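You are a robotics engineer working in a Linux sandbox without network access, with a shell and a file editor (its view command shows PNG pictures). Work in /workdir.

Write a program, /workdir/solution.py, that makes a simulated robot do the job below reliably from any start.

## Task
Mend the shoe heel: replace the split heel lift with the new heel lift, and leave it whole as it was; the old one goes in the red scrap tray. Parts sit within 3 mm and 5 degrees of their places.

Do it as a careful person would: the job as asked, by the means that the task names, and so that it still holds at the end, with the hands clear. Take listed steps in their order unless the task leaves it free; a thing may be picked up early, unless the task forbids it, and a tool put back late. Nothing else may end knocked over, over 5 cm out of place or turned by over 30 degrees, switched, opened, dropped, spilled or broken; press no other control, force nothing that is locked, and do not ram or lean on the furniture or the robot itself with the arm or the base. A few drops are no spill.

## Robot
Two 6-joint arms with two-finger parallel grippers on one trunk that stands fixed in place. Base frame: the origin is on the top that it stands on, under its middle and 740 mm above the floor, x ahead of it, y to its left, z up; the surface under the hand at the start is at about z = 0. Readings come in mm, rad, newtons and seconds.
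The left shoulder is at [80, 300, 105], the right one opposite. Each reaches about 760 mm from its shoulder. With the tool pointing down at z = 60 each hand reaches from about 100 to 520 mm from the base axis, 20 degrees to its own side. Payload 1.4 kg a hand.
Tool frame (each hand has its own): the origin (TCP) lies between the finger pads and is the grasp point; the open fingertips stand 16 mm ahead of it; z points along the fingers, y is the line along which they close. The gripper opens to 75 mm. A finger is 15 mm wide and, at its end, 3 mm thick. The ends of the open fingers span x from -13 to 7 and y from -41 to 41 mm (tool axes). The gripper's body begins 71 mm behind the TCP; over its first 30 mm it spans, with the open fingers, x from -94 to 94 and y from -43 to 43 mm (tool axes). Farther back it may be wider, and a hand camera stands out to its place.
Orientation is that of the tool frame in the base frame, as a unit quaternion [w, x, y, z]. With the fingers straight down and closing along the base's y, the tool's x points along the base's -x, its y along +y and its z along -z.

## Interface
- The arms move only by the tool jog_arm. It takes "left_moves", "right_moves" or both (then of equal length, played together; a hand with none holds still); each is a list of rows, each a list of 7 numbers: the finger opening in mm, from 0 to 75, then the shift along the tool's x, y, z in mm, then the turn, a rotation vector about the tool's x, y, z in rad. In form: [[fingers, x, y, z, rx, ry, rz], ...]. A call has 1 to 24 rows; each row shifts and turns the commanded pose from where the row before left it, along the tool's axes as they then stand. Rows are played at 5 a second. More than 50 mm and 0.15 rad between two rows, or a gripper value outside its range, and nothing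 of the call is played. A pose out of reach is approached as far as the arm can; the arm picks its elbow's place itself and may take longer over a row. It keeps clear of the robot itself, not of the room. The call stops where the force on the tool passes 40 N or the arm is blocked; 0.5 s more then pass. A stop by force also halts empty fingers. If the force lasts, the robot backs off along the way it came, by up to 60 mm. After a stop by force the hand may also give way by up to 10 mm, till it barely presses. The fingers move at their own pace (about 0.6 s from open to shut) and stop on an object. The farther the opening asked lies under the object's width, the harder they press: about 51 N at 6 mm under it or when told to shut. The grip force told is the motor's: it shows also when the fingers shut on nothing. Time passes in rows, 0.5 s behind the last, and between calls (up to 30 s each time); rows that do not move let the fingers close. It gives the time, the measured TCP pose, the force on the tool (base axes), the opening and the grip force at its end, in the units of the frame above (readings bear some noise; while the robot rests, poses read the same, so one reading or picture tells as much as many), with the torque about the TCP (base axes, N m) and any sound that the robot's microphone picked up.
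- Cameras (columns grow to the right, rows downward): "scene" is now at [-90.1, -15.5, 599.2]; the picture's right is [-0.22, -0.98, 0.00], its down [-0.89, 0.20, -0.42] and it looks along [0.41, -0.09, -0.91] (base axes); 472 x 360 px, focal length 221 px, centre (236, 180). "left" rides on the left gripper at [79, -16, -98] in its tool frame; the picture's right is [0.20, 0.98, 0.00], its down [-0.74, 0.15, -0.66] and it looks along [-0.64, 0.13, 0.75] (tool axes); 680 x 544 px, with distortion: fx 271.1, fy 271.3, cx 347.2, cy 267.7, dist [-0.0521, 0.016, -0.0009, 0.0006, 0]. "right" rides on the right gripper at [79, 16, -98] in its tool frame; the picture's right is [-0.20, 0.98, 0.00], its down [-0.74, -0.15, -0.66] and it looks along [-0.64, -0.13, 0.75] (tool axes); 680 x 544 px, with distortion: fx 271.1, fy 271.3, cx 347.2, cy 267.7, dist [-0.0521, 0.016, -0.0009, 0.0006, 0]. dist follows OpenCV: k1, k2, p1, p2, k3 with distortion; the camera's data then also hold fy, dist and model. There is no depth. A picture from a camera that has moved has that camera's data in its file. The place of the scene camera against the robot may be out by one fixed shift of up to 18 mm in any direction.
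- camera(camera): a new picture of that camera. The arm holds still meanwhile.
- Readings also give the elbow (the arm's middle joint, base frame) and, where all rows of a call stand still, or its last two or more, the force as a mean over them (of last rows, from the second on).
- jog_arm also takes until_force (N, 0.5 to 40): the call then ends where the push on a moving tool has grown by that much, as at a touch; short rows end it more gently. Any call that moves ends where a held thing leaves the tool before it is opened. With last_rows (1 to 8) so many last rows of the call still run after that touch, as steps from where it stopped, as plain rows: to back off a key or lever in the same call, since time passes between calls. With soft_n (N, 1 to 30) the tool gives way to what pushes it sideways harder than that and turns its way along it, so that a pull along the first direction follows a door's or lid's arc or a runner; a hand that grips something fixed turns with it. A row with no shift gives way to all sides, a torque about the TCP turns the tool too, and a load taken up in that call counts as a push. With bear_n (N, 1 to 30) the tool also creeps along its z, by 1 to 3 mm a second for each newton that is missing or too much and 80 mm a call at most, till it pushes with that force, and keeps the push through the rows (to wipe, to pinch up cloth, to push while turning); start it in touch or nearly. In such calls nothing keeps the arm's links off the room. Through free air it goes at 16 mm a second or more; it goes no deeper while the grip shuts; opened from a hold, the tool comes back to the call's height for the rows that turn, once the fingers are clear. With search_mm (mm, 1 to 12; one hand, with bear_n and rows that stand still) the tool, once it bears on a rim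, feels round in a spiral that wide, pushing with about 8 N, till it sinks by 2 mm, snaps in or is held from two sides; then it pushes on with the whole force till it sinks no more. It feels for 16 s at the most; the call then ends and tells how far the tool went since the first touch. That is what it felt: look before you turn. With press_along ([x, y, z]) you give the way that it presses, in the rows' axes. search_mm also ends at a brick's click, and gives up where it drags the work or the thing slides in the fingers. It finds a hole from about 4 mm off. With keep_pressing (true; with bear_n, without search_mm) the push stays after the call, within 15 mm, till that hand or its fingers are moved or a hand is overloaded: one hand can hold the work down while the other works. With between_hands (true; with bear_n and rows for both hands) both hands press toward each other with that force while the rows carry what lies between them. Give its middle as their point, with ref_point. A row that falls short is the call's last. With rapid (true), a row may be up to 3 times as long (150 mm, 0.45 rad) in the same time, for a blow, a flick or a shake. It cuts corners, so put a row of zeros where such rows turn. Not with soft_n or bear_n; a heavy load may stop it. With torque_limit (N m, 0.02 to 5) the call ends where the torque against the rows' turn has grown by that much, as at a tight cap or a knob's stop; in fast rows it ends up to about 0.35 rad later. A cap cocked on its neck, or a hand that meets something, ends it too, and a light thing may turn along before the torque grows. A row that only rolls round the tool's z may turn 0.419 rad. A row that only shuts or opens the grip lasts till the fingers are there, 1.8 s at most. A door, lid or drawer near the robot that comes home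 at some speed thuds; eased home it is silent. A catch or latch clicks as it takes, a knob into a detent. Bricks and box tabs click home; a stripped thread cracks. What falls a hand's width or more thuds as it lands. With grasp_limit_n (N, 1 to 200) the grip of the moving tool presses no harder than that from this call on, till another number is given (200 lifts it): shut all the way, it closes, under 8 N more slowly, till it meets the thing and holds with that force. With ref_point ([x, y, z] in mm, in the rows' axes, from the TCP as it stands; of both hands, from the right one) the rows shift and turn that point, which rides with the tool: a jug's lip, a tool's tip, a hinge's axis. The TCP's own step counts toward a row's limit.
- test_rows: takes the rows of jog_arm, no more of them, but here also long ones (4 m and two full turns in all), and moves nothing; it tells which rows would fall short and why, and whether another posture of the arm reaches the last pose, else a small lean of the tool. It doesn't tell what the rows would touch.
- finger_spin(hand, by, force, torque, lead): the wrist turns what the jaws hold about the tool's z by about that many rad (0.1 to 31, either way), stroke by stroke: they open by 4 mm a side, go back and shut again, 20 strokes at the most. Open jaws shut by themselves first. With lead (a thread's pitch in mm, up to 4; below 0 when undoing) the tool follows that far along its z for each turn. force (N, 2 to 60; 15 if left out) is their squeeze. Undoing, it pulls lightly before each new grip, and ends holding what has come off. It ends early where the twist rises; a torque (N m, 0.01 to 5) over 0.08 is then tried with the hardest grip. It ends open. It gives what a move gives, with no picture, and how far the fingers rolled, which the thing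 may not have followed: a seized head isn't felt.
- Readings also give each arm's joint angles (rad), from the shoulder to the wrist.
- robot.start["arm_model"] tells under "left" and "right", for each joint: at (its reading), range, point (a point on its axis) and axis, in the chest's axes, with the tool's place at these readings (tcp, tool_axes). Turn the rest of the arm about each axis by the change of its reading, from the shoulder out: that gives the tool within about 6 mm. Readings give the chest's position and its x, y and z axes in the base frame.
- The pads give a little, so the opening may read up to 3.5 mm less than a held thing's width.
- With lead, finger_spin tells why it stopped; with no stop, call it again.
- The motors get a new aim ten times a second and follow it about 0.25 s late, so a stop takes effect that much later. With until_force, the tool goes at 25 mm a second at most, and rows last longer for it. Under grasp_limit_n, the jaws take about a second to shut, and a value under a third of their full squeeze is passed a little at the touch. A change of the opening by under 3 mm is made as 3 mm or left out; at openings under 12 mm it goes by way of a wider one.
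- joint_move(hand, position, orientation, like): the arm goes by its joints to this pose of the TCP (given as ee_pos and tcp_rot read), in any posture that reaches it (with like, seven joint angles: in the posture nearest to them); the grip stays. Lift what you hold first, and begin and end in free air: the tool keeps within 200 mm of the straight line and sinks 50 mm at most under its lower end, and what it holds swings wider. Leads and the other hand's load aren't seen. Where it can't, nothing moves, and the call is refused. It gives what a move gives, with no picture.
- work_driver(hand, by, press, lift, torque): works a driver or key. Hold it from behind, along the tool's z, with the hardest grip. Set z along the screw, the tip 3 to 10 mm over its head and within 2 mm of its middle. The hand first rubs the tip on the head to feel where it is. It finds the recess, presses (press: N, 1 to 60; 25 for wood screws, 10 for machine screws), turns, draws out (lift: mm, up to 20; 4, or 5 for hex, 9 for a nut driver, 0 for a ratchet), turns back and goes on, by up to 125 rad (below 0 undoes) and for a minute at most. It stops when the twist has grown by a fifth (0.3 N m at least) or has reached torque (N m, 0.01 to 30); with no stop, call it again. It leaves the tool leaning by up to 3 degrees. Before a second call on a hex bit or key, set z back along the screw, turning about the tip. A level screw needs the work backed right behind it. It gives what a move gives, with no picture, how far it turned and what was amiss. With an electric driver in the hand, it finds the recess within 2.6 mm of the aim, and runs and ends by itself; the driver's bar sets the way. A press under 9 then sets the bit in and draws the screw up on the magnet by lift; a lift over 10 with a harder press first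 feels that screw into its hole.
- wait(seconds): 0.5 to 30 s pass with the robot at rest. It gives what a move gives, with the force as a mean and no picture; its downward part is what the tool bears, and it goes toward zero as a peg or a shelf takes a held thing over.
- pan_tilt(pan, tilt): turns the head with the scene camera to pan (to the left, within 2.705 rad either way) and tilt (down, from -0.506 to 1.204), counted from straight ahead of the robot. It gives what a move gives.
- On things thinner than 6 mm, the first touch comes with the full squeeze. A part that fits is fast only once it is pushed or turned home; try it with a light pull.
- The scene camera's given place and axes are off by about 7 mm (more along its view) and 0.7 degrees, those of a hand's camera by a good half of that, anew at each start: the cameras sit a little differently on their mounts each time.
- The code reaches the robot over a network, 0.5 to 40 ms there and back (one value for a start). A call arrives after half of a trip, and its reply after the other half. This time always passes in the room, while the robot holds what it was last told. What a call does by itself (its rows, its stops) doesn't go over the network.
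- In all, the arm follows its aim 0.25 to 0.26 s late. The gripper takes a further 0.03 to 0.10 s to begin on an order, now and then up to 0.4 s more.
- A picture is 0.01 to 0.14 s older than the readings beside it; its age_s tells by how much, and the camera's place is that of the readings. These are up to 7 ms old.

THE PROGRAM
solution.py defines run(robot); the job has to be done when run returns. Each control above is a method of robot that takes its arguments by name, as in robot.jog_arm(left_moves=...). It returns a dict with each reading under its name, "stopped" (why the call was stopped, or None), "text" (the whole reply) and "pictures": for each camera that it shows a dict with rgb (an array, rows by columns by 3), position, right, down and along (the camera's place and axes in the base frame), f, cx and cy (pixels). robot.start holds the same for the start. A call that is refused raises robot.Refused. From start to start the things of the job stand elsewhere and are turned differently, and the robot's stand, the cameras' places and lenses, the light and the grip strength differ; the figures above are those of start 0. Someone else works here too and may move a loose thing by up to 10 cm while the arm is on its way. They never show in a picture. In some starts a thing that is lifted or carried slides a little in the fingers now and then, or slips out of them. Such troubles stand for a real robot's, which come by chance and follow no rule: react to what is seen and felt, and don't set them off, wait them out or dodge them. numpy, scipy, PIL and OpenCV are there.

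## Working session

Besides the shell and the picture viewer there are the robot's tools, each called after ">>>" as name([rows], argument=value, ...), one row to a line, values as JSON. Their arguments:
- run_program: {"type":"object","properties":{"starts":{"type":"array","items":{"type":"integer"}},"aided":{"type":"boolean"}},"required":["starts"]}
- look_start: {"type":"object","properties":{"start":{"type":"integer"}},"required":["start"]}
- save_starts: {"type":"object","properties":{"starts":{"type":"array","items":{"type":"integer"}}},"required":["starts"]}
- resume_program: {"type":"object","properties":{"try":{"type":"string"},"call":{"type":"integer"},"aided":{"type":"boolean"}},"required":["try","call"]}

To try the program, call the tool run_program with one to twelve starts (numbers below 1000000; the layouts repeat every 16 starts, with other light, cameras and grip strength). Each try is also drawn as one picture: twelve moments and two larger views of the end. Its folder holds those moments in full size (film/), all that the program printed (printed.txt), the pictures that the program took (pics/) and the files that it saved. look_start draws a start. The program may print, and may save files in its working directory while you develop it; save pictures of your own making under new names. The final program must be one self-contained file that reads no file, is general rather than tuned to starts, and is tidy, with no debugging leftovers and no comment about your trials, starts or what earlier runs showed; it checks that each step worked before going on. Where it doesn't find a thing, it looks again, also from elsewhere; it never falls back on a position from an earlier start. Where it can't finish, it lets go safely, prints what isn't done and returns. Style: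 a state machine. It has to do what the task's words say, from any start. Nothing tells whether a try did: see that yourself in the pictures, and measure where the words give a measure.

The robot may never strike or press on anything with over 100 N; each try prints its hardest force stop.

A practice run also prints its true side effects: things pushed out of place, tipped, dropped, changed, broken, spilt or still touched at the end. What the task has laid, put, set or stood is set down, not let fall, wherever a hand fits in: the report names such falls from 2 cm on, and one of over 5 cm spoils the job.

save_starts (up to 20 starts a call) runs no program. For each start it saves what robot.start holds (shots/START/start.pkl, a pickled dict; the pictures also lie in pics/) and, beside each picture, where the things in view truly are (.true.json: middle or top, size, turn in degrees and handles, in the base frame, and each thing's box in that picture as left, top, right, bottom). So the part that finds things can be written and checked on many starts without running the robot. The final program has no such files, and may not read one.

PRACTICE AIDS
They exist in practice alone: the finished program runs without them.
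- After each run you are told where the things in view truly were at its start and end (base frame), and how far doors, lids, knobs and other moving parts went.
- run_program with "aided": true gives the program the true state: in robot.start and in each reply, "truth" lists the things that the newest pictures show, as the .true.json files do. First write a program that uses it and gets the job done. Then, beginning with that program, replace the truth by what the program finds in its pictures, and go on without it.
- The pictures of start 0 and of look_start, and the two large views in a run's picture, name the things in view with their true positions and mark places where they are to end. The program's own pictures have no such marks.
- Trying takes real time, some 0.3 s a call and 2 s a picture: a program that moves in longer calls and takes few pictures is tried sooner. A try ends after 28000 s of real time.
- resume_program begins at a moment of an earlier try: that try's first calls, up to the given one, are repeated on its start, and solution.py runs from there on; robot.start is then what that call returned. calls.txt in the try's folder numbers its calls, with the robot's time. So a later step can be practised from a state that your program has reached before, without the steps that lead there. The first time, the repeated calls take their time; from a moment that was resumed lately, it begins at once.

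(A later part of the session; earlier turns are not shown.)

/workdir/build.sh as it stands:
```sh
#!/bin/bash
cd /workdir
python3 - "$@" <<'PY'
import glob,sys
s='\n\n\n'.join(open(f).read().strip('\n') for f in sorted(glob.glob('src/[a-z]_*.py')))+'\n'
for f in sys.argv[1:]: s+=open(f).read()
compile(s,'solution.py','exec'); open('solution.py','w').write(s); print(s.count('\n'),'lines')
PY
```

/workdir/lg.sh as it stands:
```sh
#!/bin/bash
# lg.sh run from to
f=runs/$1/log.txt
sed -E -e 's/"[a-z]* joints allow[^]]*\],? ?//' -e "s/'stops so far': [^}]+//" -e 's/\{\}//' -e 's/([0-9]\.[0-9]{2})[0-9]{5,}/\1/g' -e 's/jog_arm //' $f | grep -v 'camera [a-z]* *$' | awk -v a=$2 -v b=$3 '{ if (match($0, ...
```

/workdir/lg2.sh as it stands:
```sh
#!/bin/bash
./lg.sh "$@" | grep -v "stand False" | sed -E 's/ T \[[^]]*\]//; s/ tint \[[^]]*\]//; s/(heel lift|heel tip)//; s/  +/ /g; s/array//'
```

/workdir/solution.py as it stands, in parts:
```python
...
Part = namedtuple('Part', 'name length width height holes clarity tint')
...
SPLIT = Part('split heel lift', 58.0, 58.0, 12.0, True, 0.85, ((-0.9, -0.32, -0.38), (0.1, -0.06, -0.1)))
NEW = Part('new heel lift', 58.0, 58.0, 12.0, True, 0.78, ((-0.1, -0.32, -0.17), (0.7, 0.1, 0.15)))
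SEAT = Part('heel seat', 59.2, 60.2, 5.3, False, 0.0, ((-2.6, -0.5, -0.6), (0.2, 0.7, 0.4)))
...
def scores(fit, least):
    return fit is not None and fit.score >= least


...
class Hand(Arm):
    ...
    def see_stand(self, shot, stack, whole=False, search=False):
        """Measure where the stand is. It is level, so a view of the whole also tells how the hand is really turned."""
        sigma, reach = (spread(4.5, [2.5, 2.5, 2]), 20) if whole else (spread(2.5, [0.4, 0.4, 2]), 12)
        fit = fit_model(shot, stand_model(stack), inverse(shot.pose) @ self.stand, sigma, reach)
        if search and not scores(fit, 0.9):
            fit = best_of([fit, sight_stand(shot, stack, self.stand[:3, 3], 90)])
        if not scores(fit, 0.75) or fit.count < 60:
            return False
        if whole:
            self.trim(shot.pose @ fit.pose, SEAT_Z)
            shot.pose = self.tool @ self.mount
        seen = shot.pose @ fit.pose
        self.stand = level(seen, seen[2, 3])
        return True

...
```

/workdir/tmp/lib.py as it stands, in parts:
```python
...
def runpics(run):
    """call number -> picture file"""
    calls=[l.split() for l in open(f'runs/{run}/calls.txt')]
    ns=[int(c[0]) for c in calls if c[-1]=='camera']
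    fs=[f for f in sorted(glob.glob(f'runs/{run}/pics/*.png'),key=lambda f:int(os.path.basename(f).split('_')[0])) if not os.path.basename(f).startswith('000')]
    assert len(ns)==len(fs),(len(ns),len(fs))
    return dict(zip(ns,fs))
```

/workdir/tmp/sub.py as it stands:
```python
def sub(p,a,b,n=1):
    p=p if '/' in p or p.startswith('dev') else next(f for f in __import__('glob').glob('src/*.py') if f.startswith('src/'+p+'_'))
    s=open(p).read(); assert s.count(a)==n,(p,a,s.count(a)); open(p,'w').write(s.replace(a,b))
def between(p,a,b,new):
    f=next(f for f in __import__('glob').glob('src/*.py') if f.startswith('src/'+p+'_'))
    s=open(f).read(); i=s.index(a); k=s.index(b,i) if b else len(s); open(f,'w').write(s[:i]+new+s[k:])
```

>>> run_program(starts=[112,113,114,115,116,117,118,119,120,121,124,125])

```text
start 112: the program ran to its end; ended at 293 s after 193 calls; force stops 0; side effects: none; picture: runs/032_start112/film.png
truly, at the start (base frame, mm): new heel lift middle [407.0, 247.0, 6.0], turned 49.0 degrees; sound heel lift middle [250.0, 71.0, 120.0], turned -90.0 degrees; rubber heel tip middle [250.0, 70.0, 132.0], turned -90.0 degrees; split heel lift middle [250.0, 71.0, 108.0], turned -90.0 degrees; red scrap tray top [320.0, -300.0, 4.0], turned -90.0 degrees; red scrap tray middle [320.0, -300.0, 15.0], turned -90.0 degrees; narrow heel lift middle [312.0, 350.0, 22.0], turned 0.0 degrees; lift board middle [310.0, 300.0, 8.0], turned -90.0 degrees; leaflet middle [608.0, 265.0, 133.0], turned -88.0 degrees; mended loafer middle [578.0, -387.0, 44.0], turned -82.0 degrees; mended loafer middle [682.0, -373.0, 44.0], turned -82.0 degrees
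truly, at the end (base frame, mm): new heel lift middle [250.0, 71.0, 108.0], turned -90.0 degrees; sound heel lift middle [250.0, 70.0, 120.0], turned -90.0 degrees; rubber heel tip middle [250.0, 70.0, 132.0], turned -89.0 degrees; split heel lift middle [320.0, -304.0, 10.0], turned 178.0 degrees; red scrap tray top [320.0, -300.0, 4.0], turned -90.0 degrees; narrow heel lift middle [312.0, 350.0, 22.0], turned 0.0 degrees
The heel is mended and the split lift lies in the tray.
survey:rubber#0 take_off:rubber#10 park:rubber#25 take_off:sound#35 park:sound#47 take_off:split#57 scrap:split#77 pick_up:new#90 put_on:new#103 pick_up:sound#119 put_on:sound#131 pick_up:rubber#145 put_on:rubber#157 press_home:#175 finish:#189

start 113: the program ran to its end; ended at 331 s after 215 calls; force stops 0; side effects: none; picture: runs/032_start113/film.png
truly, at the start (base frame, mm): new heel lift middle [216.0, 308.0, 6.0], turned 168.0 degrees; sound heel lift middle [250.0, 171.0, 120.0], turned -90.0 degrees; rubber heel tip middle [250.0, 170.0, 132.0], turned -90.0 degrees; split heel lift middle [250.0, 171.0, 108.0], turned -90.0 degrees; red scrap tray top [320.0, -200.0, 4.0], turned -90.0 degrees; red scrap tray middle [320.0, -200.0, 15.0], turned -90.0 degrees; mended loafer middle [578.0, -287.0, 44.0], turned -82.0 degrees; lift board middle [310.0, 400.0, 8.0], turned -90.0 degrees; narrow heel lift middle [312.0, 450.0, 22.0], turned 0.0 degrees; leaflet middle [518.0, 474.0, 133.0], turned -98.0 degrees; mended loafer middle [682.0, -273.0, 44.0], turned -82.0 degrees
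truly, at the end (base frame, mm): new heel lift middle [249.0, 171.0, 108.0], turned -90.0 degrees; sound heel lift middle [251.0, 171.0, 120.0], turned -90.0 degrees; rubber heel tip middle [250.0, 170.0, 132.0], turned -90.0 degrees; split heel lift middle [337.0, -198.0, 10.0], turned -160.0 degrees; red scrap tray top [320.0, -200.0, 4.0], turned -90.0 degrees; narrow heel lift middle [312.0, 450.0, 22.0], turned 0.0 degrees; lift board middle [310.0, 400.0, 8.0], turned -90.0 degrees
The heel is mended and the split lift lies in the tray.
survey:rubber#0 take_off:rubber#10 park:rubber#23 take_off:sound#33 park:sound#45 take_off:split#55 scrap:split#77 pick_up:new#91 park:new#103 pick_up:new#114 put_on:new#125 pick_up:sound#139 put_on:sound#153 pick_up:rubber#169 put_on:rubber#181 press_home:#197 finish:#211

start 114: the program ran to its end; ended at 341 s after 224 calls; force stops 0; side effects: none; picture: runs/032_start114/film.png
truly, at the start (base frame, mm): new heel lift middle [195.0, 198.0, 6.0], turned 155.0 degrees; sound heel lift middle [250.0, 71.0, 120.0], turned -90.0 degrees; rubber heel tip middle [250.0, 70.0, 132.0], turned -90.0 degrees; split heel lift middle [250.0, 71.0, 108.0], turned -90.0 degrees; red scrap tray top [320.0, -300.0, 4.0], turned -90.0 degrees; narrow heel lift middle [312.0, 350.0, 22.0], turned 0.0 degrees; red scrap tray middle [320.0, -300.0, 15.0], turned -90.0 degrees; lift board middle [310.0, 300.0, 8.0], turned -90.0 degrees; leaflet middle [607.0, 388.0, 133.0], turned -104.0 degrees; mended loafer middle [578.0, -387.0, 44.0], turned -82.0 degrees; mended loafer middle [682.0, -373.0, 44.0], turned -82.0 degrees
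truly, at the end (base frame, mm): new heel lift middle [250.0, 71.0, 108.0], turned -90.0 degrees; sound heel lift middle [250.0, 70.0, 120.0], turned -90.0 degrees; rubber heel tip middle [250.0, 70.0, 132.0], turned -90.0 degrees; split heel lift middle [316.0, -303.0, 10.0], turned 179.0 degrees; red scrap tray top [320.0, -300.0, 4.0], turned -90.0 degrees; narrow heel lift middle [312.0, 350.0, 22.0], turned 0.0 degrees
The heel is mended and the split lift lies in the tray.
survey:rubber#0 take_off:rubber#10 park:rubber#26 take_off:sound#36 park:sound#50 take_off:split#60 scrap:split#82 pick_up:new#95 park:new#107 pick_up:new#119 put_on:new#130 pick_up:sound#146 put_on:sound#158 pick_up:rubber#176 put_on:rubber#188 press_home:#206 finish:#220

start 115: the program ran to its end; ended at 350 s after 225 calls; force stops 0; side effects: none; picture: runs/032_start115/film.png
truly, at the start (base frame, mm): new heel lift middle [187.0, 155.0, 6.0], turned -6.0 degrees; sound heel lift middle [250.0, 71.0, 120.0], turned -90.0 degrees; rubber heel tip middle [250.0, 70.0, 132.0], turned -90.0 degrees; split heel lift middle [250.0, 71.0, 108.0], turned -90.0 degrees; red scrap tray top [320.0, -300.0, 4.0], turned -90.0 degrees; red scrap tray middle [320.0, -300.0, 15.0], turned -90.0 degrees; narrow heel lift middle [312.0, 350.0, 22.0], turned 0.0 degrees; lift board middle [310.0, 300.0, 8.0], turned -90.0 degrees; leaflet middle [588.0, 236.0, 133.0], turned -81.0 degrees; mended loafer middle [578.0, -387.0, 44.0], turned -82.0 degrees; mended loafer middle [682.0, -373.0, 44.0], turned -82.0 degrees
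truly, at the end (base frame, mm): new heel lift middle [249.0, 71.0, 108.0], turned -90.0 degrees; sound heel lift middle [250.0, 71.0, 120.0], turned -90.0 degrees; rubber heel tip middle [250.0, 70.0, 132.0], turned -90.0 degrees; split heel lift middle [316.0, -303.0, 10.0], turned 178.0 degrees; red scrap tray top [320.0, -300.0, 4.0], turned -90.0 degrees; narrow heel lift middle [312.0, 350.0, 22.0], turned 0.0 degrees
pick_up: the new heel lift is not where it was
The heel is mended and the split lift lies in the tray.
survey:rubber#0 take_off:rubber#10 park:rubber#27 take_off:sound#38 park:sound#52 take_off:split#62 scrap:split#78 pick_up:new#93! recover:new#98 pick_up:new#101 park:new#112 pick_up:new#122 put_on:new#135 pick_up:sound#150 put_on:sound#162 pick_up:rubber#178 put_on:rubber#190 press_home:#208 finish:#221

start 116: the program ran to its end; ended at 304 s after 200 calls; force stops 0; side effects: none; picture: runs/032_start116/film.png
truly, at the start (base frame, mm): new heel lift middle [184.0, 164.0, 6.0], turned -144.0 degrees; sound heel lift middle [250.0, 71.0, 120.0], turned -90.0 degrees; rubber heel tip middle [250.0, 70.0, 132.0], turned -90.0 degrees; split heel lift middle [250.0, 71.0, 108.0], turned -90.0 degrees; red scrap tray top [320.0, -300.0, 4.0], turned -90.0 degrees; red scrap tray middle [320.0, -300.0, 15.0], turned -90.0 degrees; narrow heel lift middle [312.0, 350.0, 22.0], turned 0.0 degrees; lift board middle [310.0, 300.0, 8.0], turned -90.0 degrees; leaflet middle [585.0, 238.0, 133.0], turned -94.0 degrees; mended loafer middle [578.0, -387.0, 44.0], turned -82.0 degrees; mended loafer middle [682.0, -373.0, 44.0], turned -82.0 degrees
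truly, at the end (base frame, mm): new heel lift middle [250.0, 71.0, 108.0], turned -90.0 degrees; sound heel lift middle [249.0, 70.0, 120.0], turned -90.0 degrees; rubber heel tip middle [250.0, 70.0, 132.0], turned -90.0 degrees; split heel lift middle [320.0, -301.0, 10.0], turned 178.0 degrees; red scrap tray top [320.0, -300.0, 4.0], turned -90.0 degrees; narrow heel lift middle [312.0, 350.0, 22.0], turned 0.0 degrees; lift board middle [310.0, 300.0, 8.0], turned -90.0 degrees
The heel is mended and the split lift lies in the tray.
survey:rubber#0 take_off:rubber#10 park:rubber#22 take_off:sound#32 park:sound#44 take_off:split#55 scrap:split#77 pick_up:new#89 put_on:new#102 pick_up:sound#121 put_on:sound#135 pick_up:rubber#151 put_on:rubber#163 press_home:#183 finish:#196

start 117: the program ran to its end; ended at 321 s after 200 calls; force stops 0; side effects: none; picture: runs/032_start117/film.png
truly, at the start (base frame, mm): new heel lift middle [246.0, 182.0, 16.0], turned 16.0 degrees; sound heel lift middle [150.0, 21.0, 120.0], turned -90.0 degrees; rubber heel tip middle [150.0, 20.0, 132.0], turned -90.0 degrees; split heel lift middle [150.0, 21.0, 108.0], turned -90.0 degrees; red scrap tray top [220.0, -350.0, 4.0], turned -90.0 degrees; narrow heel lift middle [196.0, 294.0, 22.0], turned 6.0 degrees; lift board middle [199.0, 245.0, 8.0], turned -84.0 degrees; leaflet middle [475.0, 347.0, 133.0], turned -96.0 degrees; mended loafer middle [478.0, -437.0, 44.0], turned -82.0 degrees; red scrap tray middle [220.0, -350.0, 15.0], turned -90.0 degrees; mended loafer middle [582.0, -423.0, 44.0], turned -82.0 degrees
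truly, at the end (base frame, mm): new heel lift middle [150.0, 21.0, 108.0], turned -90.0 degrees; sound heel lift middle [151.0, 20.0, 120.0], turned -90.0 degrees; rubber heel tip middle [150.0, 20.0, 132.0], turned -89.0 degrees; split heel lift middle [217.0, -353.0, 10.0], turned -157.0 degrees; red scrap tray top [220.0, -350.0, 4.0], turned -90.0 degrees; red scrap tray middle [220.0, -350.0, 15.0], turned -90.0 degrees; narrow heel lift middle [196.0, 294.0, 22.0], turned 6.0 degrees; lift board middle [199.0, 245.0, 8.0], turned -84.0 degrees
The heel is mended and the split lift lies in the tray.
survey:rubber#0 take_off:rubber#10 park:rubber#24 take_off:sound#35 park:sound#48 take_off:split#60 scrap:split#74 pick_up:new#88 put_on:new#100 pick_up:sound#118 put_on:sound#130 pick_up:rubber#151 put_on:rubber#163 press_home:#182 finish:#196

start 118: the program ran to its end; ended at 345 s after 219 calls; force stops 0; side effects: none; picture: runs/032_start118/film.png
truly, at the start (base frame, mm): new heel lift middle [371.0, 175.0, 10.0], turned 174.0 degrees; sound heel lift middle [200.0, 21.0, 120.0], turned -90.0 degrees; rubber heel tip middle [200.0, 20.0, 132.0], turned -90.0 degrees; split heel lift middle [200.0, 21.0, 108.0], turned -90.0 degrees; red scrap tray top [270.0, -350.0, 4.0], turned -90.0 degrees; red scrap tray middle [270.0, -350.0, 15.0], turned -90.0 degrees; narrow heel lift middle [252.0, 200.0, 22.0], turned 36.0 degrees; leaflet middle [569.0, 178.0, 133.0], turned -82.0 degrees; lift board middle [281.0, 159.0, 8.0], turned -54.0 degrees; mended loafer middle [528.0, -437.0, 44.0], turned -82.0 degrees; mended loafer middle [632.0, -423.0, 44.0], turned -82.0 degrees
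truly, at the end (base frame, mm): new heel lift middle [201.0, 21.0, 108.0], turned -90.0 degrees; sound heel lift middle [201.0, 21.0, 120.0], turned -90.0 degrees; rubber heel tip middle [200.0, 20.0, 132.0], turned -91.0 degrees; split heel lift middle [266.0, -354.0, 10.0], turned 165.0 degrees; red scrap tray top [270.0, -350.0, 4.0], turned -90.0 degrees; red scrap tray middle [270.0, -350.0, 15.0], turned -90.0 degrees
take_off: the heel does not look as it should
The heel is mended and the split lift lies in the tray.
survey:rubber#0 take_off:rubber#10 park:rubber#23 take_off:sound#33 park:sound#45 take_off:split#55! recover:split#70 scrap:split#72 pick_up:new#85 park:new#100 pick_up:new#111 put_on:new#122 pick_up:sound#139 put_on:sound#151 pick_up:rubber#165 put_on:rubber#177 press_home:#201 finish:#215

start 119: the program ran to its end; ended at 297 s after 193 calls; force stops 0; side effects: none; picture: runs/032_start119/film.png
truly, at the start (base frame, mm): new heel lift middle [261.0, 258.0, 6.0], turned -68.0 degrees; sound heel lift middle [200.0, 71.0, 120.0], turned -90.0 degrees; rubber heel tip middle [200.0, 70.0, 132.0], turned -90.0 degrees; split heel lift middle [200.0, 71.0, 108.0], turned -90.0 degrees; red scrap tray top [270.0, -300.0, 4.0], turned -90.0 degrees; leaflet middle [541.0, 242.0, 133.0], turned -87.0 degrees; red scrap tray middle [270.0, -300.0, 15.0], turned -90.0 degrees; mended loafer middle [528.0, -387.0, 44.0], turned -82.0 degrees; narrow heel lift middle [239.0, 384.0, 22.0], turned -33.0 degrees; lift board middle [211.0, 343.0, 8.0], turned -123.0 degrees; mended loafer middle [632.0, -373.0, 44.0], turned -82.0 degrees
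truly, at the end (base frame, mm): new heel lift middle [201.0, 71.0, 108.0], turned -90.0 degrees; sound heel lift middle [200.0, 71.0, 120.0], turned -90.0 degrees; rubber heel tip middle [200.0, 70.0, 132.0], turned -90.0 degrees; split heel lift middle [266.0, -303.0, 10.0], turned 176.0 degrees; red scrap tray top [270.0, -300.0, 4.0], turned -90.0 degrees; narrow heel lift middle [239.0, 384.0, 22.0], turned -33.0 degrees; lift board middle [211.0, 343.0, 8.0], turned -123.0 degrees; red scrap tray middle [270.0, -300.0, 15.0], turned -90.0 degrees
pick_up: the new heel lift is not where it was
The heel is mended and the split lift lies in the tray.
survey:rubber#0 take_off:rubber#10 park:rubber#28 take_off:sound#38 park:sound#49 take_off:split#59 scrap:split#76 pick_up:new#88! recover:new#93 pick_up:new#96 put_on:new#107 pick_up:sound#120 put_on:sound#132 pick_up:rubber#149 put_on:rubber#161 press_home:#175 finish:#189

start 120: the program ran to its end; ended at 364 s after 228 calls; force stops 0; side effects: none; picture: runs/032_start120/film.png
truly, at the start (base frame, mm): new heel lift middle [171.0, 220.0, 12.0], turned 117.0 degrees; sound heel lift middle [250.0, 171.0, 120.0], turned -90.0 degrees; rubber heel tip middle [250.0, 170.0, 132.0], turned -90.0 degrees; split heel lift middle [250.0, 171.0, 108.0], turned -90.0 degrees; red scrap tray top [320.0, -200.0, 4.0], turned -90.0 degrees; leaflet middle [551.0, 323.0, 133.0], turned -109.0 degrees; red scrap tray middle [320.0, -200.0, 15.0], turned -90.0 degrees; lift board middle [310.0, 400.0, 8.0], turned -90.0 degrees; mended loafer middle [578.0, -287.0, 44.0], turned -82.0 degrees; narrow heel lift middle [312.0, 450.0, 22.0], turned 0.0 degrees; mended loafer middle [682.0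, -273.0, 44.0], turned -82.0 degrees
truly, at the end (base frame, mm): new heel lift middle [250.0, 171.0, 108.0], turned -91.0 degrees; sound heel lift middle [250.0, 170.0, 120.0], turned -90.0 degrees; rubber heel tip middle [250.0, 170.0, 132.0], turned -90.0 degrees; split heel lift middle [328.0, -204.0, 10.0], turned -163.0 degrees; red scrap tray top [320.0, -200.0, 4.0], turned -90.0 degrees; narrow heel lift middle [312.0, 450.0, 22.0], turned 0.0 degrees; lift board middle [310.0, 400.0, 8.0], turned -90.0 degrees
The heel is mended and the split lift lies in the tray.
survey:rubber#0 take_off:rubber#10 park:rubber#22 take_off:sound#32 park:sound#44 take_off:split#54 scrap:split#79 pick_up:new#93 draw_out:new#97 pick_up:new#108 draw_out:new#110 pick_up:new#119 put_on:new#130 pick_up:sound#147 put_on:sound#161 pick_up:rubber#179 put_on:rubber#191 press_home:#211 finish:#224

start 121: the program ran to its end; ended at 295 s after 197 calls; force stops 0; side effects: none; picture: runs/032_start121/film.png
truly, at the start (base frame, mm): new heel lift middle [215.0, 220.0, 6.0], turned -91.0 degrees; sound heel lift middle [250.0, 21.0, 120.0], turned -90.0 degrees; rubber heel tip middle [250.0, 20.0, 132.0], turned -90.0 degrees; split heel lift middle [250.0, 21.0, 108.0], turned -90.0 degrees; red scrap tray top [320.0, -350.0, 4.0], turned -90.0 degrees; narrow heel lift middle [312.0, 300.0, 22.0], turned 0.0 degrees; lift board middle [310.0, 250.0, 8.0], turned -90.0 degrees; red scrap tray middle [320.0, -350.0, 15.0], turned -90.0 degrees; leaflet middle [635.0, 338.0, 133.0], turned -87.0 degrees; mended loafer middle [578.0, -437.0, 44.0], turned -82.0 degrees; mended loafer middle [682.0, -423.0, 44.0], turned -82.0 degrees
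truly, at the end (base frame, mm): new heel lift middle [250.0, 21.0, 108.0], turned -90.0 degrees; sound heel lift middle [250.0, 20.0, 120.0], turned -90.0 degrees; rubber heel tip middle [250.0, 20.0, 132.0], turned -90.0 degrees; split heel lift middle [322.0, -354.0, 10.0], turned 166.0 degrees; red scrap tray top [320.0, -350.0, 4.0], turned -90.0 degrees; red scrap tray middle [320.0, -350.0, 15.0], turned -90.0 degrees
The heel is mended and the split lift lies in the tray.
survey:rubber#0 take_off:rubber#10 park:rubber#24 take_off:sound#34 park:sound#46 take_off:split#56 scrap:split#73 pick_up:new#88 put_on:new#102 pick_up:sound#121 put_on:sound#135 pick_up:rubber#153 put_on:rubber#165 press_home:#179 finish:#193

start 124: the program ran to its end; ended at 380 s after 238 calls; force stops 0; side effects: none; picture: runs/032_start124/film.png
truly, at the start (base frame, mm): new heel lift middle [248.0, 52.0, 6.0], turned 112.0 degrees; sound heel lift middle [200.0, -29.0, 120.0], turned -90.0 degrees; rubber heel tip middle [200.0, -30.0, 132.0], turned -90.0 degrees; split heel lift middle [200.0, -29.0, 108.0], turned -90.0 degrees; red scrap tray top [270.0, -400.0, 4.0], turned -90.0 degrees; leaflet middle [526.0, 205.0, 133.0], turned -95.0 degrees; narrow heel lift middle [262.0, 250.0, 22.0], turned 0.0 degrees; lift board middle [260.0, 200.0, 8.0], turned -90.0 degrees; red scrap tray middle [270.0, -400.0, 15.0], turned -90.0 degrees; mended loafer middle [528.0, -487.0, 44.0], turned -82.0 degrees; mended loafer middle [632.0, -473.0, 44.0], turned -82.0 degrees
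truly, at the end (base frame, mm): new heel lift middle [200.0, -29.0, 108.0], turned -90.0 degrees; sound heel lift middle [200.0, -29.0, 120.0], turned -90.0 degrees; rubber heel tip middle [200.0, -30.0, 132.0], turned -90.0 degrees; split heel lift middle [269.0, -407.0, 10.0], turned 149.0 degrees; red scrap tray top [270.0, -400.0, 4.0], turned -90.0 degrees; red scrap tray middle [270.0, -400.0, 15.0], turned -90.0 degrees
The heel is mended and the split lift lies in the tray.
survey:rubber#0 take_off:rubber#10 park:rubber#26 take_off:sound#38 park:sound#50 take_off:split#67 scrap:split#87 pick_up:new#101 park:new#119 pick_up:new#131 put_on:new#147 pick_up:sound#160 put_on:sound#172 pick_up:rubber#190 put_on:rubber#202 press_home:#220 finish:#234

start 125: the program ran to its end; ended at 335 s after 216 calls; force stops 0; side effects: none; picture: runs/032_start125/film.png
truly, at the start (base frame, mm): new heel lift middle [326.0, 24.0, 12.0], turned 56.0 degrees; sound heel lift middle [250.0, 71.0, 120.0], turned -90.0 degrees; rubber heel tip middle [250.0, 70.0, 132.0], turned -90.0 degrees; split heel lift middle [250.0, 71.0, 108.0], turned -90.0 degrees; red scrap tray top [320.0, -300.0, 4.0], turned -90.0 degrees; narrow heel lift middle [312.0, 350.0, 22.0], turned 0.0 degrees; red scrap tray middle [320.0, -300.0, 15.0], turned -90.0 degrees; lift board middle [310.0, 300.0, 8.0], turned -90.0 degrees; leaflet middle [543.0, 341.0, 133.0], turned -88.0 degrees; mended loafer middle [578.0, -387.0, 44.0], turned -82.0 degrees; mended loafer middle [682.0, -373.0, 44.0], turned -82.0 degrees
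truly, at the end (base frame, mm): new heel lift middle [250.0, 70.0, 108.0], turned -90.0 degrees; sound heel lift middle [249.0, 70.0, 120.0], turned -90.0 degrees; rubber heel tip middle [250.0, 70.0, 132.0], turned -89.0 degrees; split heel lift middle [320.0, -302.0, 10.0], turned -178.0 degrees; red scrap tray top [320.0, -300.0, 4.0], turned -90.0 degrees; narrow heel lift middle [312.0, 350.0, 22.0], turned 0.0 degrees; lift board middle [310.0, 300.0, 8.0], turned -90.0 degrees
The heel is mended and the split lift lies in the tray.
survey:rubber#0 take_off:rubber#10 park:rubber#23 take_off:sound#33 park:sound#45 take_off:split#55 scrap:split#79 search:new#92 pick_up:new#100 draw_out:new#102 pick_up:new#112 put_on:new#124 pick_up:sound#141 put_on:sound#153 pick_up:rubber#171 put_on:rubber#183 press_home:#199 finish:#212
```

```bash
cd /workdir && ./lg2.sh 032_start118 55 85; ./lg2.sh 032_start115 93 104; grep -h "stand True" runs/032*/log.txt | awk '{print $3}' | cut -d/ -f1 | sort -n | uniq -c | head -20; grep -c "stand False" runs/032*/log.txt
```

```text
 #55 95.9 left 5 [279.6, 543.5, 55.2] F [-0.14, 0.06, -1.59] g 75.0 0.1 
== take_off split t=95.9 #55
 #56 99.3 left 14 [-5.9, 565.0, 186.1] F [0.11, -0.57, -1.69] g 75.0 0.2 
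 #57 100.5 right 3 [-16.1, -572.6, 181.1] F [0.17, 0.48, 0.17] g 75.0 0.1 
 #58 105.9 right 24 [302.3, -69.3, 191.2] F [-1.9, -0.8, -1.3] g 75.0 0.0 
 #59 107.5 right 5 [211.2, 2.7, 194.3] F [-1.62, -2.4, -2.37] g 75.0 0.0 
 stand True 0.92/114 [204.3 16.4 102. ] -89.1 off [ 0. -0.1 -0.1 0. 0.9 -0. ] 
 #61 109.6 right 7 [204.3, 4.8, 140.1] F [2.11, 2.47, 1.21] g 75.0 0.0 
 stand True 0.83/112 [204.2 17.6 103.4] -89.3 off [ 0. -0.1 -0.1 0. 0.9 -0. ] 
 #63 111.3 right 5 [203.4, 7.9, 122.0] F [1.23, 2.18, 1.1] g 75.0 0.0 
 approach err [ 1.9 0.1 -2. ]
 stand True 0.87/112 [205.7 17.9 103.6] -89.4 off [ 0. -0.1 -0.1 0. 0.9 -0. ] 
 #65 113.3 right 6 [203.8, 9.4, 123.2] F [0.92, 2.69, 1.05] g 75.0 0.1 
 approach err [ 1. 0.8 -1.4]
 stand True 0.88/112 [206. 17.3 103. ] -89.4 off [ 0. -0.1 -0.1 0. 0.9 -0. ] 
 #67 114.8 right 3 [203.0, 10.0, 123.2] F [1.09, 2.64, 1.34] g 57.1 51.9 
 #68 117.4 right 10 [202.7, 9.9, 168.2] F [-1.62, -2.67, -2.39] g 57.1 51.6 
 #69 119.0 right 5 [203.8, 10.9, 187.3] F [-1.38, -2.69, -2.31] g 57.1 51.8 
 held split 0.94/82 tips [ 3.9 -0.5 5.1] rot [ -22.9 -0.9 -178.4]
 !! Trouble('the heel does not look as it should') 
== recover split t=119.0 #70
 #71 120.0 joint_move right 0 [203.7, 11.0, 187.5] F [-0.7, -0.9, -1.2] g 57.1 52.1 
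 #72 121.1 right 3 [204.3, 11.0, 193.3] F [-1.28, -2.32, -2.56] g 57.1 52.1 
== scrap split t=121.1 #72
 #73 126.9 right 24 [301.5, -302.1, 74.3] F [2.3, 0.0, 0.9] g 57.1 51.8 
 #74 129.1 right 8 [277.5, -352.4, 171.1] F [-0.24, 0.26, -1.37] g 57.1 52.3 
 held split 0.94/82 tips [ 4.5 -0.6 5.4] rot [ 22.7 0.4 178.5]
 #76 132.3 right 12 [258.2, -349.8, 67.3] F [-0.17, 0.35, 1.16] g 57.1 52.2 
 held split 0.91/82 tips [ 5.3 -0.4 6. ] rot [ -22. -2.4 -177.8]
 #78 134.2 right 6 [257.3, -351.6, 27.9] F [0.1, 0.5, 0.88] g 57.1 52.4 
 #79 135.8 right 5 [256.4, -351.7, 22.8] F [-1.96, 1.05, 11.96] g 57.1 52.1 
 push (12,) 6.8 lag [ -3. 25. 37. -56. -1. -0.]
 #80 137.0 right 3 [256.5, -351.7, 23.3] F [-0.35, 0.43, 3.28] g 57.1 52.4 
 #81 138.3 right 3 [256.6, -351.6, 23.3] F [-0.13, 0.01, 0.1] g 68.2 0.0 
 #82 140.1 right 6 [258.1, -352.1, 60.2] F [0.12, 0.4, -1.34] g 68.2 0.1 
 #83 142.7 right 10 [258.6, -351.9, 127.8] F [-1.28, 0.31, -1.57] g 68.2 0.0 
 #84 143.8 right 3 [258.4, -351.7, 127.9] F [-1.79, 0.47, -1.72] g 75.0 0.1 
 part split 0.98/82 (([ 262.3, -357.6, 1.6]), 165, 1, [-0.20, -0.21, -0.30])
== pick_up new t=143.8 #85
== pick_up new t=150.8 #93
 #94 154.8 right 16 [-11.6, -573.5, 185.3] F [0.16, 2.14, -2.17] g 75.0 0.1 
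 #95 159.6 left 21 [185.6, 187.2, 89.4] F [1.61, -0.43, 1.12] g 75.0 0.1 
 inspect new [184.1 178.6 -0.8] left
 sighted 0.98/82 0.85/66 0.36/81 0.70/67 [(0.98, [188.0, 159.0, -0.0], 0), (0.85, [290.0, 232.0, 3.0], 7)]
 tracked new True [187.5 159.1 -0.3]
 grips left [(14.5, 24, 90, -10), (13.5, 23, 90, -20), (10.0, 8, 180, -20), (8.7, 7, -90, 30)]
 grips right [(13.0, 15, 180, 5), (12.5, 16, 180, 0), (12.0, 16, 90, 15), (11.5, 16, 180, -10)]
 #97 164.5 left 17 [185.3, 157.5, 67.3] F [-0.39, -0.56, 1.36] g 75.0 0.1 
 part new 0.22/81 None
 sighted 0.34/81 0.35/73 0.29/82 0.29/69 []
 !! Trouble('the new is not where it was') 
== recover new t=164.5 #98
 #99 165.7 joint_move left 0 [184.8, 157.0, 67.3] F [-0.3, 0.3, -1.2] g 75.0 0.0 
 #100 166.8 left 3 [184.9, 157.0, 67.4] F [-0.36, 0.48, -0.29] g 75.0 0.1 
 #101 168.8 left 7 [183.7, 157.7, 111.3] F [-0.12, 0.43, -1.19] g 75.0 0.0 
== pick_up new t=168.8 #101
 #102 173.4 left 20 [196.7, 162.0, 85.5] F [-1.12, 1.8, -1.04] g 75.0 0.0 
 inspect new [187.5 159.1 -0.3] left
 sighted 0.98/76 0.71/83 0.43/85 0.34/81 [(0.98, [178.0, 230.0, 1.0], 1), (0.71, [296.0, 232.0, -1.0], 9)]
 tracked new True [177.7 230.1 0.9]
 grips left [(17.3, 14, 0, 0), (16.5, 27, 0, -10), (16.0, 17, -90, 5), (15.7, 13, -90, 10)]
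 grips right [(4.9, 8, 90, 30), (3.6, 6, 90, 20), (3.6, 7, 90, 25)]
 #104 178.2 left 15 [183.9, 221.3, 65.7] F [-0.45, -0.5, 1.16] g 75.0 0.0 
 part new 0.98/81 (([175.9, 231.7, -0.5]), -6, 1, [0.25, -0.05, -0.00])
      1 0.23
      1 0.41
      1 0.47
      1 0.54
      1 0.68
      1 0.78
      2 0.79
      2 0.80
      1 0.81
      3 0.82
      5 0.83
      4 0.84
      8 0.85
     20 0.86
     20 0.87
     11 0.88
     11 0.89
     19 0.90
     22 0.91
     18 0.92
runs/032_start112/log.txt:3
runs/032_start113/log.txt:3
runs/032_start114/log.txt:3
runs/032_start115/log.txt:5
runs/032_start116/log.txt:3
runs/032_start117/log.txt:3
runs/032_start118/log.txt:5
runs/032_start119/log.txt:4
runs/032_start120/log.txt:3
runs/032_start121/log.txt:2
runs/032_start124/log.txt:3
runs/032_start125/log.txt:3
```

```bash
cd /workdir && grep -B1 -A1 "stand False" runs/032_start118/log.txt | cut -c1-180 | head -30; cat > tmp/t.py <<'EOF'
exec(open('tmp/lib.py').read())
a=cv2.imread(runpics('032_start118')[70]); b=cv2.imread(runpics('032_start115')[96])
cv2.imwrite('tmp/v.png',np.hstack([a,b]))
EOF
python3 - < tmp/t.py
```

```text
      held split heel lift 0.94/82 tips [ 3.9 -0.5  5.1] rot [ -22.9   -0.9 -178.4] tint [-0.57, -0.19, -0.24]
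      stand False 0.72/88 [206.   17.3 103. ] -89.4 off [ 0.  -0.1 -0.1  0.   0.9 -0. ] held@stand [-0.3  0.8 64.8] [ 0.1 -0.1  0.1]
   !! Trouble('the heel does not look as it should') 
--
   #88 camera left 
      stand False  [213.4  22.9 102.1] -88.9 off [ 0.   0.  -0.  -1.9  1.6 -0.2] 
    inspect new heel lift [389.8 175.3  -1. ] left
--
   #113 camera left 
      stand False  [213.4  22.9 102.1] -88.9 off [ 0.   0.  -0.  -1.9  1.6 -0.2] 
    inspect new heel lift [ 72.4 581.5   3.8] left
--
   #142 camera left 
      stand False  [212.9  22.5 103.1] -89.0 off [ 0.   0.  -0.  -1.9  1.6 -0.2] 
    inspect sound heel lift [279.8 550.5  -0.8] left
--
   #168 camera left 
      stand False  [213.3  21.7 101.9] -89.1 off [ 0.   0.  -0.  -1.9  1.6 -0.2] 
    inspect rubber heel tip [180.7 561.1  -0.6] left
```

View /workdir/tmp/v.png

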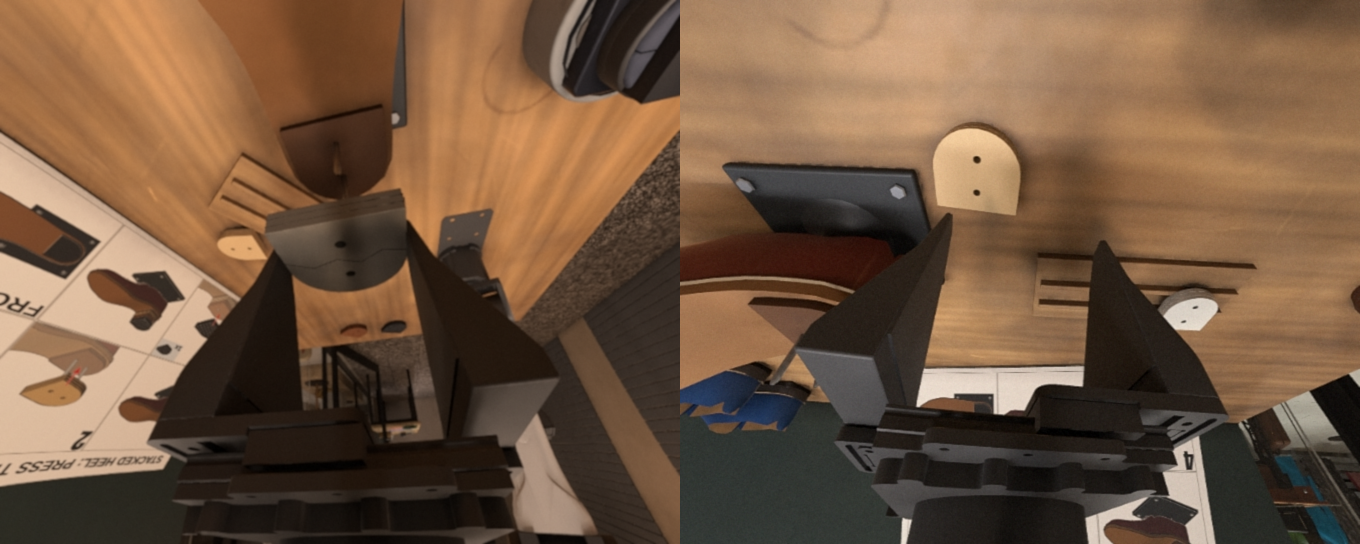

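```bash
cd /workdir && cat > tmp/t.py <<'EOF'
import glob,re,collections,numpy as np
d=collections.defaultdict(list)
for f in glob.glob('runs/02[78]*/log.txt')+glob.glob('runs/03[02]*/log.txt'):
    st=None
    for l in open(f):
        if l.startswith('=='): st=' '.join(l.split()[1:3])
        m=re.match(r'\s+stand (True|False) ((?:\d\.\d\d/\d+ ?)*)',l)
        if m and m[2].strip() and st.split()[0] in('take_off','put_on','press_home','finish'):
            s=[(float(a),int(b)) for a,b in re.findall(r'(\d\.\d\d)/(\d+)',m[2])]
            d[st].append((max(s)[0],max(s)[1],f[5:-8]))
for k,v in d.items():
    v.sort(); print(k,len(v),'median',v[len(v)//2][0],'mincount',min(x[1] for x in v),[(a,c) for a,b,c in v[:5]])
EOF
python3 - < tmp/t.py
```

```text
take_off rubber 234 median 0.95 mincount 66 [(0.87, '030_start53'), (0.87, '030_start53'), (0.88, '028_start37'), (0.88, '032_start117'), (0.88, '028_start37')]
take_off sound 208 median 0.95 mincount 121 [(0.82, '030_start59'), (0.84, '030_start59'), (0.85, '030_start59'), (0.86, '030_start53'), (0.86, '030_start53')]
take_off split 324 median 0.87 mincount 78 [(0.72, '032_start118'), (0.75, '027_start23'), (0.76, '028_start35'), (0.77, '027_start22'), (0.78, '032_start114')]
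put_on new 362 median 0.92 mincount 55 [(0.76, '030_start53'), (0.79, '030_start53'), (0.8, '028_start37'), (0.8, '030_start53'), (0.8, '032_start117')]
put_on sound 360 median 0.95 mincount 78 [(0.81, '032_start117'), (0.82, '030_start53'), (0.83, '027_start21'), (0.84, '030_start53'), (0.85, '028_start37')]
put_on rubber 375 median 0.95 mincount 104 [(0.85, '032_start117'), (0.86, '028_start37'), (0.86, '030_start53'), (0.86, '030_start53'), (0.86, '030_start53')]
press_home t=302.9 3 median 0.98 mincount 171 [(0.96, '028_start33'), (0.98, '028_start33'), (0.98, '028_start33')]
finish t=319.0 1 median 0.97 mincount 172 [(0.97, '028_start33')]
press_home t=261.4 3 median 0.96 mincount 171 [(0.93, '028_start36'), (0.96, '028_start36'), (0.96, '028_start36')]
finish t=277.9 1 median 0.96 mincount 175 [(0.96, '028_start36')]
press_home t=342.0 3 median 0.94 mincount 172 [(0.93, '028_start45'), (0.94, '028_start45'), (0.94, '028_start45')]
finish t=359.7 1 median 0.95 mincount 172 [(0.95, '028_start45')]
press_home t=281.4 3 median 0.96 mincount 168 [(0.96, '027_start30'), (0.96, '027_start30'), (0.96, '027_start30')]
finish t=297.1 1 median 0.96 mincount 167 [(0.96, '027_start30')]
press_home t=278.0 3 median 0.96 mincount 172 [(0.95, '027_start26'), (0.96, '027_start26'), (0.96, '027_start26')]
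finish t=294.2 1 median 0.96 mincount 175 [(0.96, '027_start26')]
press_home t=262.1 3 median 0.96 mincount 171 [(0.94, '027_start16'), (0.96, '027_start16'), (0.96, '027_start16')]
finish t=279.8 1 median 0.96 mincount 174 [(0.96, '027_start16')]
press_home t=278.8 3 median 0.92 mincount 172 [(0.9, '027_start22'), (0.92, '027_start22'), (0.92, '027_start22')]
finish t=294.5 1 median 0.93 mincount 173 [(0.93, '027_start22')]
press_home t=292.1 3 median 0.94 mincount 171 [(0.94, '027_start31'), (0.94, '027_start31'), (0.94, '027_start31')]
finish t=308.1 1 median 0.94 mincount 175 [(0.94, '027_start31')]
press_home t=259.9 5 median 0.86 mincount 169 [(0.86, '027_start21'), (0.86, '027_start21'), (0.86, '027_start21'), (0.88, '027_start21'), (0.89, '027_start21')]
finish t=282.2 1 median 0.9 mincount 171 [(0.9, '027_start21')]
press_home t=232.8 3 median 0.94 mincount 161 [(0.93, '027_start27'), (0.94, '027_start27'), (0.94, '027_start27')]
finish t=250.2 1 median 0.94 mincount 162 [(0.94, '027_start27')]
press_home t=251.3 3 median 0.88 mincount 168 [(0.86, '028_start37'), (0.88, '028_start37'), (0.88, '028_start37')]
finish t=269.6 1 median 0.9 mincount 172 [(0.9, '028_start37')]
press_home t=279.5 3 median 0.93 mincount 168 [(0.93, '028_start35'), (0.93, '028_start35'), (0.94, '028_start35')]
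finish t=295.8 1 median 0.95 mincount 172 [(0.95, '028_start35')]
press_home t=266.3 4 median 0.95 mincount 167 [(0.94, '028_start41'), (0.95, '028_start41'), (0.95, '028_start41'), (0.96, '028_start41')]
finish t=286.4 1 median 0.95 mincount 170 [(0.95, '028_start41')]
press_home t=330.8 4 median 0.96 mincount 171 [(0.95, '028_start40'), (0.95, '028_start40'), (0.96, '028_start40'), (0.96, '028_start40')]
finish t=350.8 1 median 0.95 mincount 175 [(0.95, '028_start40')]
press_home t=248.2 3 median 0.96 mincount 171 [(0.95, '028_start32'), (0.96, '028_start32'), (0.96, '028_start32')]
finish t=266.1 1 median 0.96 mincount 173 [(0.96, '028_start32')]
press_home t=334.3 3 median 0.93 mincount 166 [(0.92, '027_start28'), (0.93, '027_start28'), (0.94, '027_start28')]
finish t=354.1 1 median 0.93 mincount 166 [(0.93, '027_start28')]
press_home t=272.1 3 median 0.96 mincount 169 [(0.95, '028_start39'), (0.96, '028_start39'), (0.96, '028_start39')]
finish t=289.0 1 median 0.96 mincount 170 [(0.96, '028_start39')]
press_home t=273.8 3 median 0.95 mincount 173 [(0.95, '027_start18'), (0.95, '027_start18'), (0.95, '027_start18')]
finish t=289.9 1 median 0.96 mincount 176 [(0.96, '027_start18')]
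press_home t=231.5 3 median 0.96 mincount 160 [(0.94, '027_start25'), (0.96, '027_start25'), (0.96, '027_start25')]
finish t=249.0 1 median 0.95 mincount 162 [(0.95, '027_start25')]
press_home t=279.9 3 median 0.96 mincount 169 [(0.95, '028_start47'), (0.96, '028_start47'), (0.96, '028_start47')]
finish t=296.1 1 median 0.95 mincount 172 [(0.95, '028_start47')]
press_home t=267.3 3 median 0.97 mincount 165 [(0.95, '028_start46'), (0.97, '028_start46'), (0.97, '028_start46')]
finish t=283.1 1 median 0.97 mincount 166 [(0.97, '028_start46')]
press_home t=283.9 3 median 0.95 mincount 172 [(0.95, '027_start17'), (0.95, '027_start17'), (0.96, '027_start17')]
finish t=302.0 1 median 0.96 mincount 173 [(0.96, '027_start17')]
press_home t=400.4 3 median 0.95 mincount 172 [(0.93, '028_start44'), (0.95, '028_start44'), (0.95, '028_start44')]
finish t=419.1 1 median 0.93 mincount 173 [(0.93, '028_start44')]
finish t=256.9 1 median 0.94 mincount 175 [(0.94, '027_start23')]
press_home t=270.7 3 median 0.94 mincount 169 [(0.93, '032_start119'), (0.94, '032_start119'), (0.94, '032_start119')]
finish t=288.8 1 median 0.95 mincount 171 [(0.95, '032_start119')]
press_home t=303.1 3 median 0.93 mincount 171 [(0.92, '030_start76'), (0.93, '030_start76'), (0.93, '030_start76')]
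finish t=323.9 1 median 0.93 mincount 173 [(0.93, '030_start76')]
press_home t=308.0 3 median 0.96 mincount 165 [(0.95, '030_start50'), (0.96, '030_start50'), (0.97, '030_start50')]
finish t=326.1 1 median 0.96 mincount 164 [(0.96, '030_start50')]
press_home t=318.7 3 median 0.92 mincount 170 [(0.9, '032_start118'), (0.92, '032_start118'), (0.93, '032_start118')]
finish t=336.7 1 median 0.94 mincount 173 [(0.94, '032_start118')]
press_home t=279.2 3 median 0.97 mincount 172 [(0.95, '032_start116'), (0.97, '032_start116'), (0.97, '032_start116')]
finish t=296.0 1 median 0.97 mincount 174 [(0.97, '032_start116')]
press_home t=315.2 3 median 0.97 mincount 174 [(0.96, '032_start114'), (0.97, '032_start114'), (0.97, '032_start114')]
finish t=332.9 1 median 0.96 mincount 176 [(0.96, '032_start114')]
press_home t=325.6 3 median 0.94 mincount 170 [(0.94, '032_start115'), (0.94, '032_start115'), (0.95, '032_start115')]
finish t=341.8 1 median 0.95 mincount 171 [(0.95, '032_start115')]
press_home t=266.7 3 median 0.95 mincount 170 [(0.95, '032_start112'), (0.95, '032_start112'), (0.96, '032_start112')]
finish t=284.5 1 median 0.95 mincount 173 [(0.95, '032_start112')]
press_home t=284.1 3 median 0.96 mincount 168 [(0.95, '030_start66'), (0.96, '030_start66'), (0.97, '030_start66')]
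finish t=300.5 1 median 0.96 mincount 170 [(0.96, '030_start66')]
press_home t=371.7 3 median 0.97 mincount 169 [(0.96, '030_start56'), (0.97, '030_start56'), (0.97, '030_start56')]
finish t=389.7 1 median 0.97 mincount 173 [(0.97, '030_start56')]
press_home t=318.3 3 median 0.9 mincount 170 [(0.9, '030_start54'), (0.9, '030_start54'), (0.92, '030_start54')]
finish t=336.6 1 median 0.92 mincount 171 [(0.92, '030_start54')]
press_home t=268.4 3 median 0.96 mincount 172 [(0.95, '032_start121'), (0.96, '032_start121'), (0.96, '032_start121')]
finish t=286.3 1 median 0.97 mincount 173 [(0.97, '032_start121')]
press_home t=293.6 3 median 0.9 mincount 170 [(0.88, '032_start117'), (0.9, '032_start117'), (0.9, '032_start117')]
finish t=311.9 1 median 0.91 mincount 175 [(0.91, '032_start117')]
press_home t=286.9 3 median 0.95 mincount 172 [(0.94, '030_start67'), (0.95, '030_start67'), (0.95, '030_start67')]
finish t=303.6 1 median 0.96 mincount 174 [(0.96, '030_start67')]
press_home t=242.9 3 median 0.94 mincount 175 [(0.91, '030_start55'), (0.94, '030_start55'), (0.94, '030_start55')]
finish t=260.6 1 median 0.93 mincount 175 [(0.93, '030_start55')]
press_home t=285.8 3 median 0.97 mincount 170 [(0.95, '030_start58'), (0.97, '030_start58'), (0.97, '030_start58')]
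finish t=301.9 1 median 0.96 mincount 173 [(0.96, '030_start58')]
press_home t=339.2 3 median 0.96 mincount 172 [(0.96, '032_start120'), (0.96, '032_start120'), (0.97, '032_start120')]
finish t=355.5 1 median 0.97 mincount 174 [(0.97, '032_start120')]
press_home t=315.4 3 median 0.94 mincount 167 [(0.92, '030_start60'), (0.94, '030_start60'), (0.94, '030_start60')]
finish t=337.9 1 median 0.94 mincount 168 [(0.94, '030_start60')]
press_home t=311.1 3 median 0.97 mincount 172 [(0.96, '032_start125'), (0.97, '032_start125'), (0.97, '032_start125')]
finish t=327.2 1 median 0.96 mincount 175 [(0.96, '032_start125')]
press_home t=352.6 3 median 0.95 mincount 172 [(0.94, '032_start124'), (0.95, '032_start124'), (0.95, '032_start124')]
finish t=371.1 1 median 0.95 mincount 174 [(0.95, '032_start124')]
press_home t=248.6 7 median 0.86 mincount 172 [(0.85, '030_start53'), (0.86, '030_start53'), (0.86, '030_start53'), (0.86, '030_start53'), (0.87, '030_start53')]
finish t=277.0 1 median 0.89 mincount 174 [(0.89, '030_start53')]
press_home t=291.1 3 median 0.95 mincount 173 [(0.95, '030_start61'), (0.95, '030_start61'), (0.95, '030_start61')]
finish t=309.0 1 median 0.96 mincount 175 [(0.96, '030_start61')]
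press_home t=305.2 3 median 0.97 mincount 169 [(0.97, '032_start113'), (0.97, '032_start113'), (0.97, '032_start113')]
finish t=323.1 1 median 0.97 mincount 170 [(0.97, '032_start113')]
```

```bash
cd /workdir && cat > tmp/t.py <<'EOF'
exec(open('tmp/sub.py').read())
sub('f','if not scores(fit, 0.75) or fit.count < 60:','if not scores(fit, 0.75 if whole else 0.68) or fit.count < 60:')
sub('b',"NEW = Part('new heel lift', 58.0, 58.0, 12.0, True, 0.78, ((","NEW = Part('new heel lift', 58.0, 58.0, 12.0, True, 0.81, ((")
EOF
python3 - < tmp/t.py; ./build.sh; cp solution.py tmp/solution_032.py; cp -r src tmp/src_032; ./build.sh dev_hook.py tmp/drop_hook.py
```

```text
1636 lines
1741 lines
```

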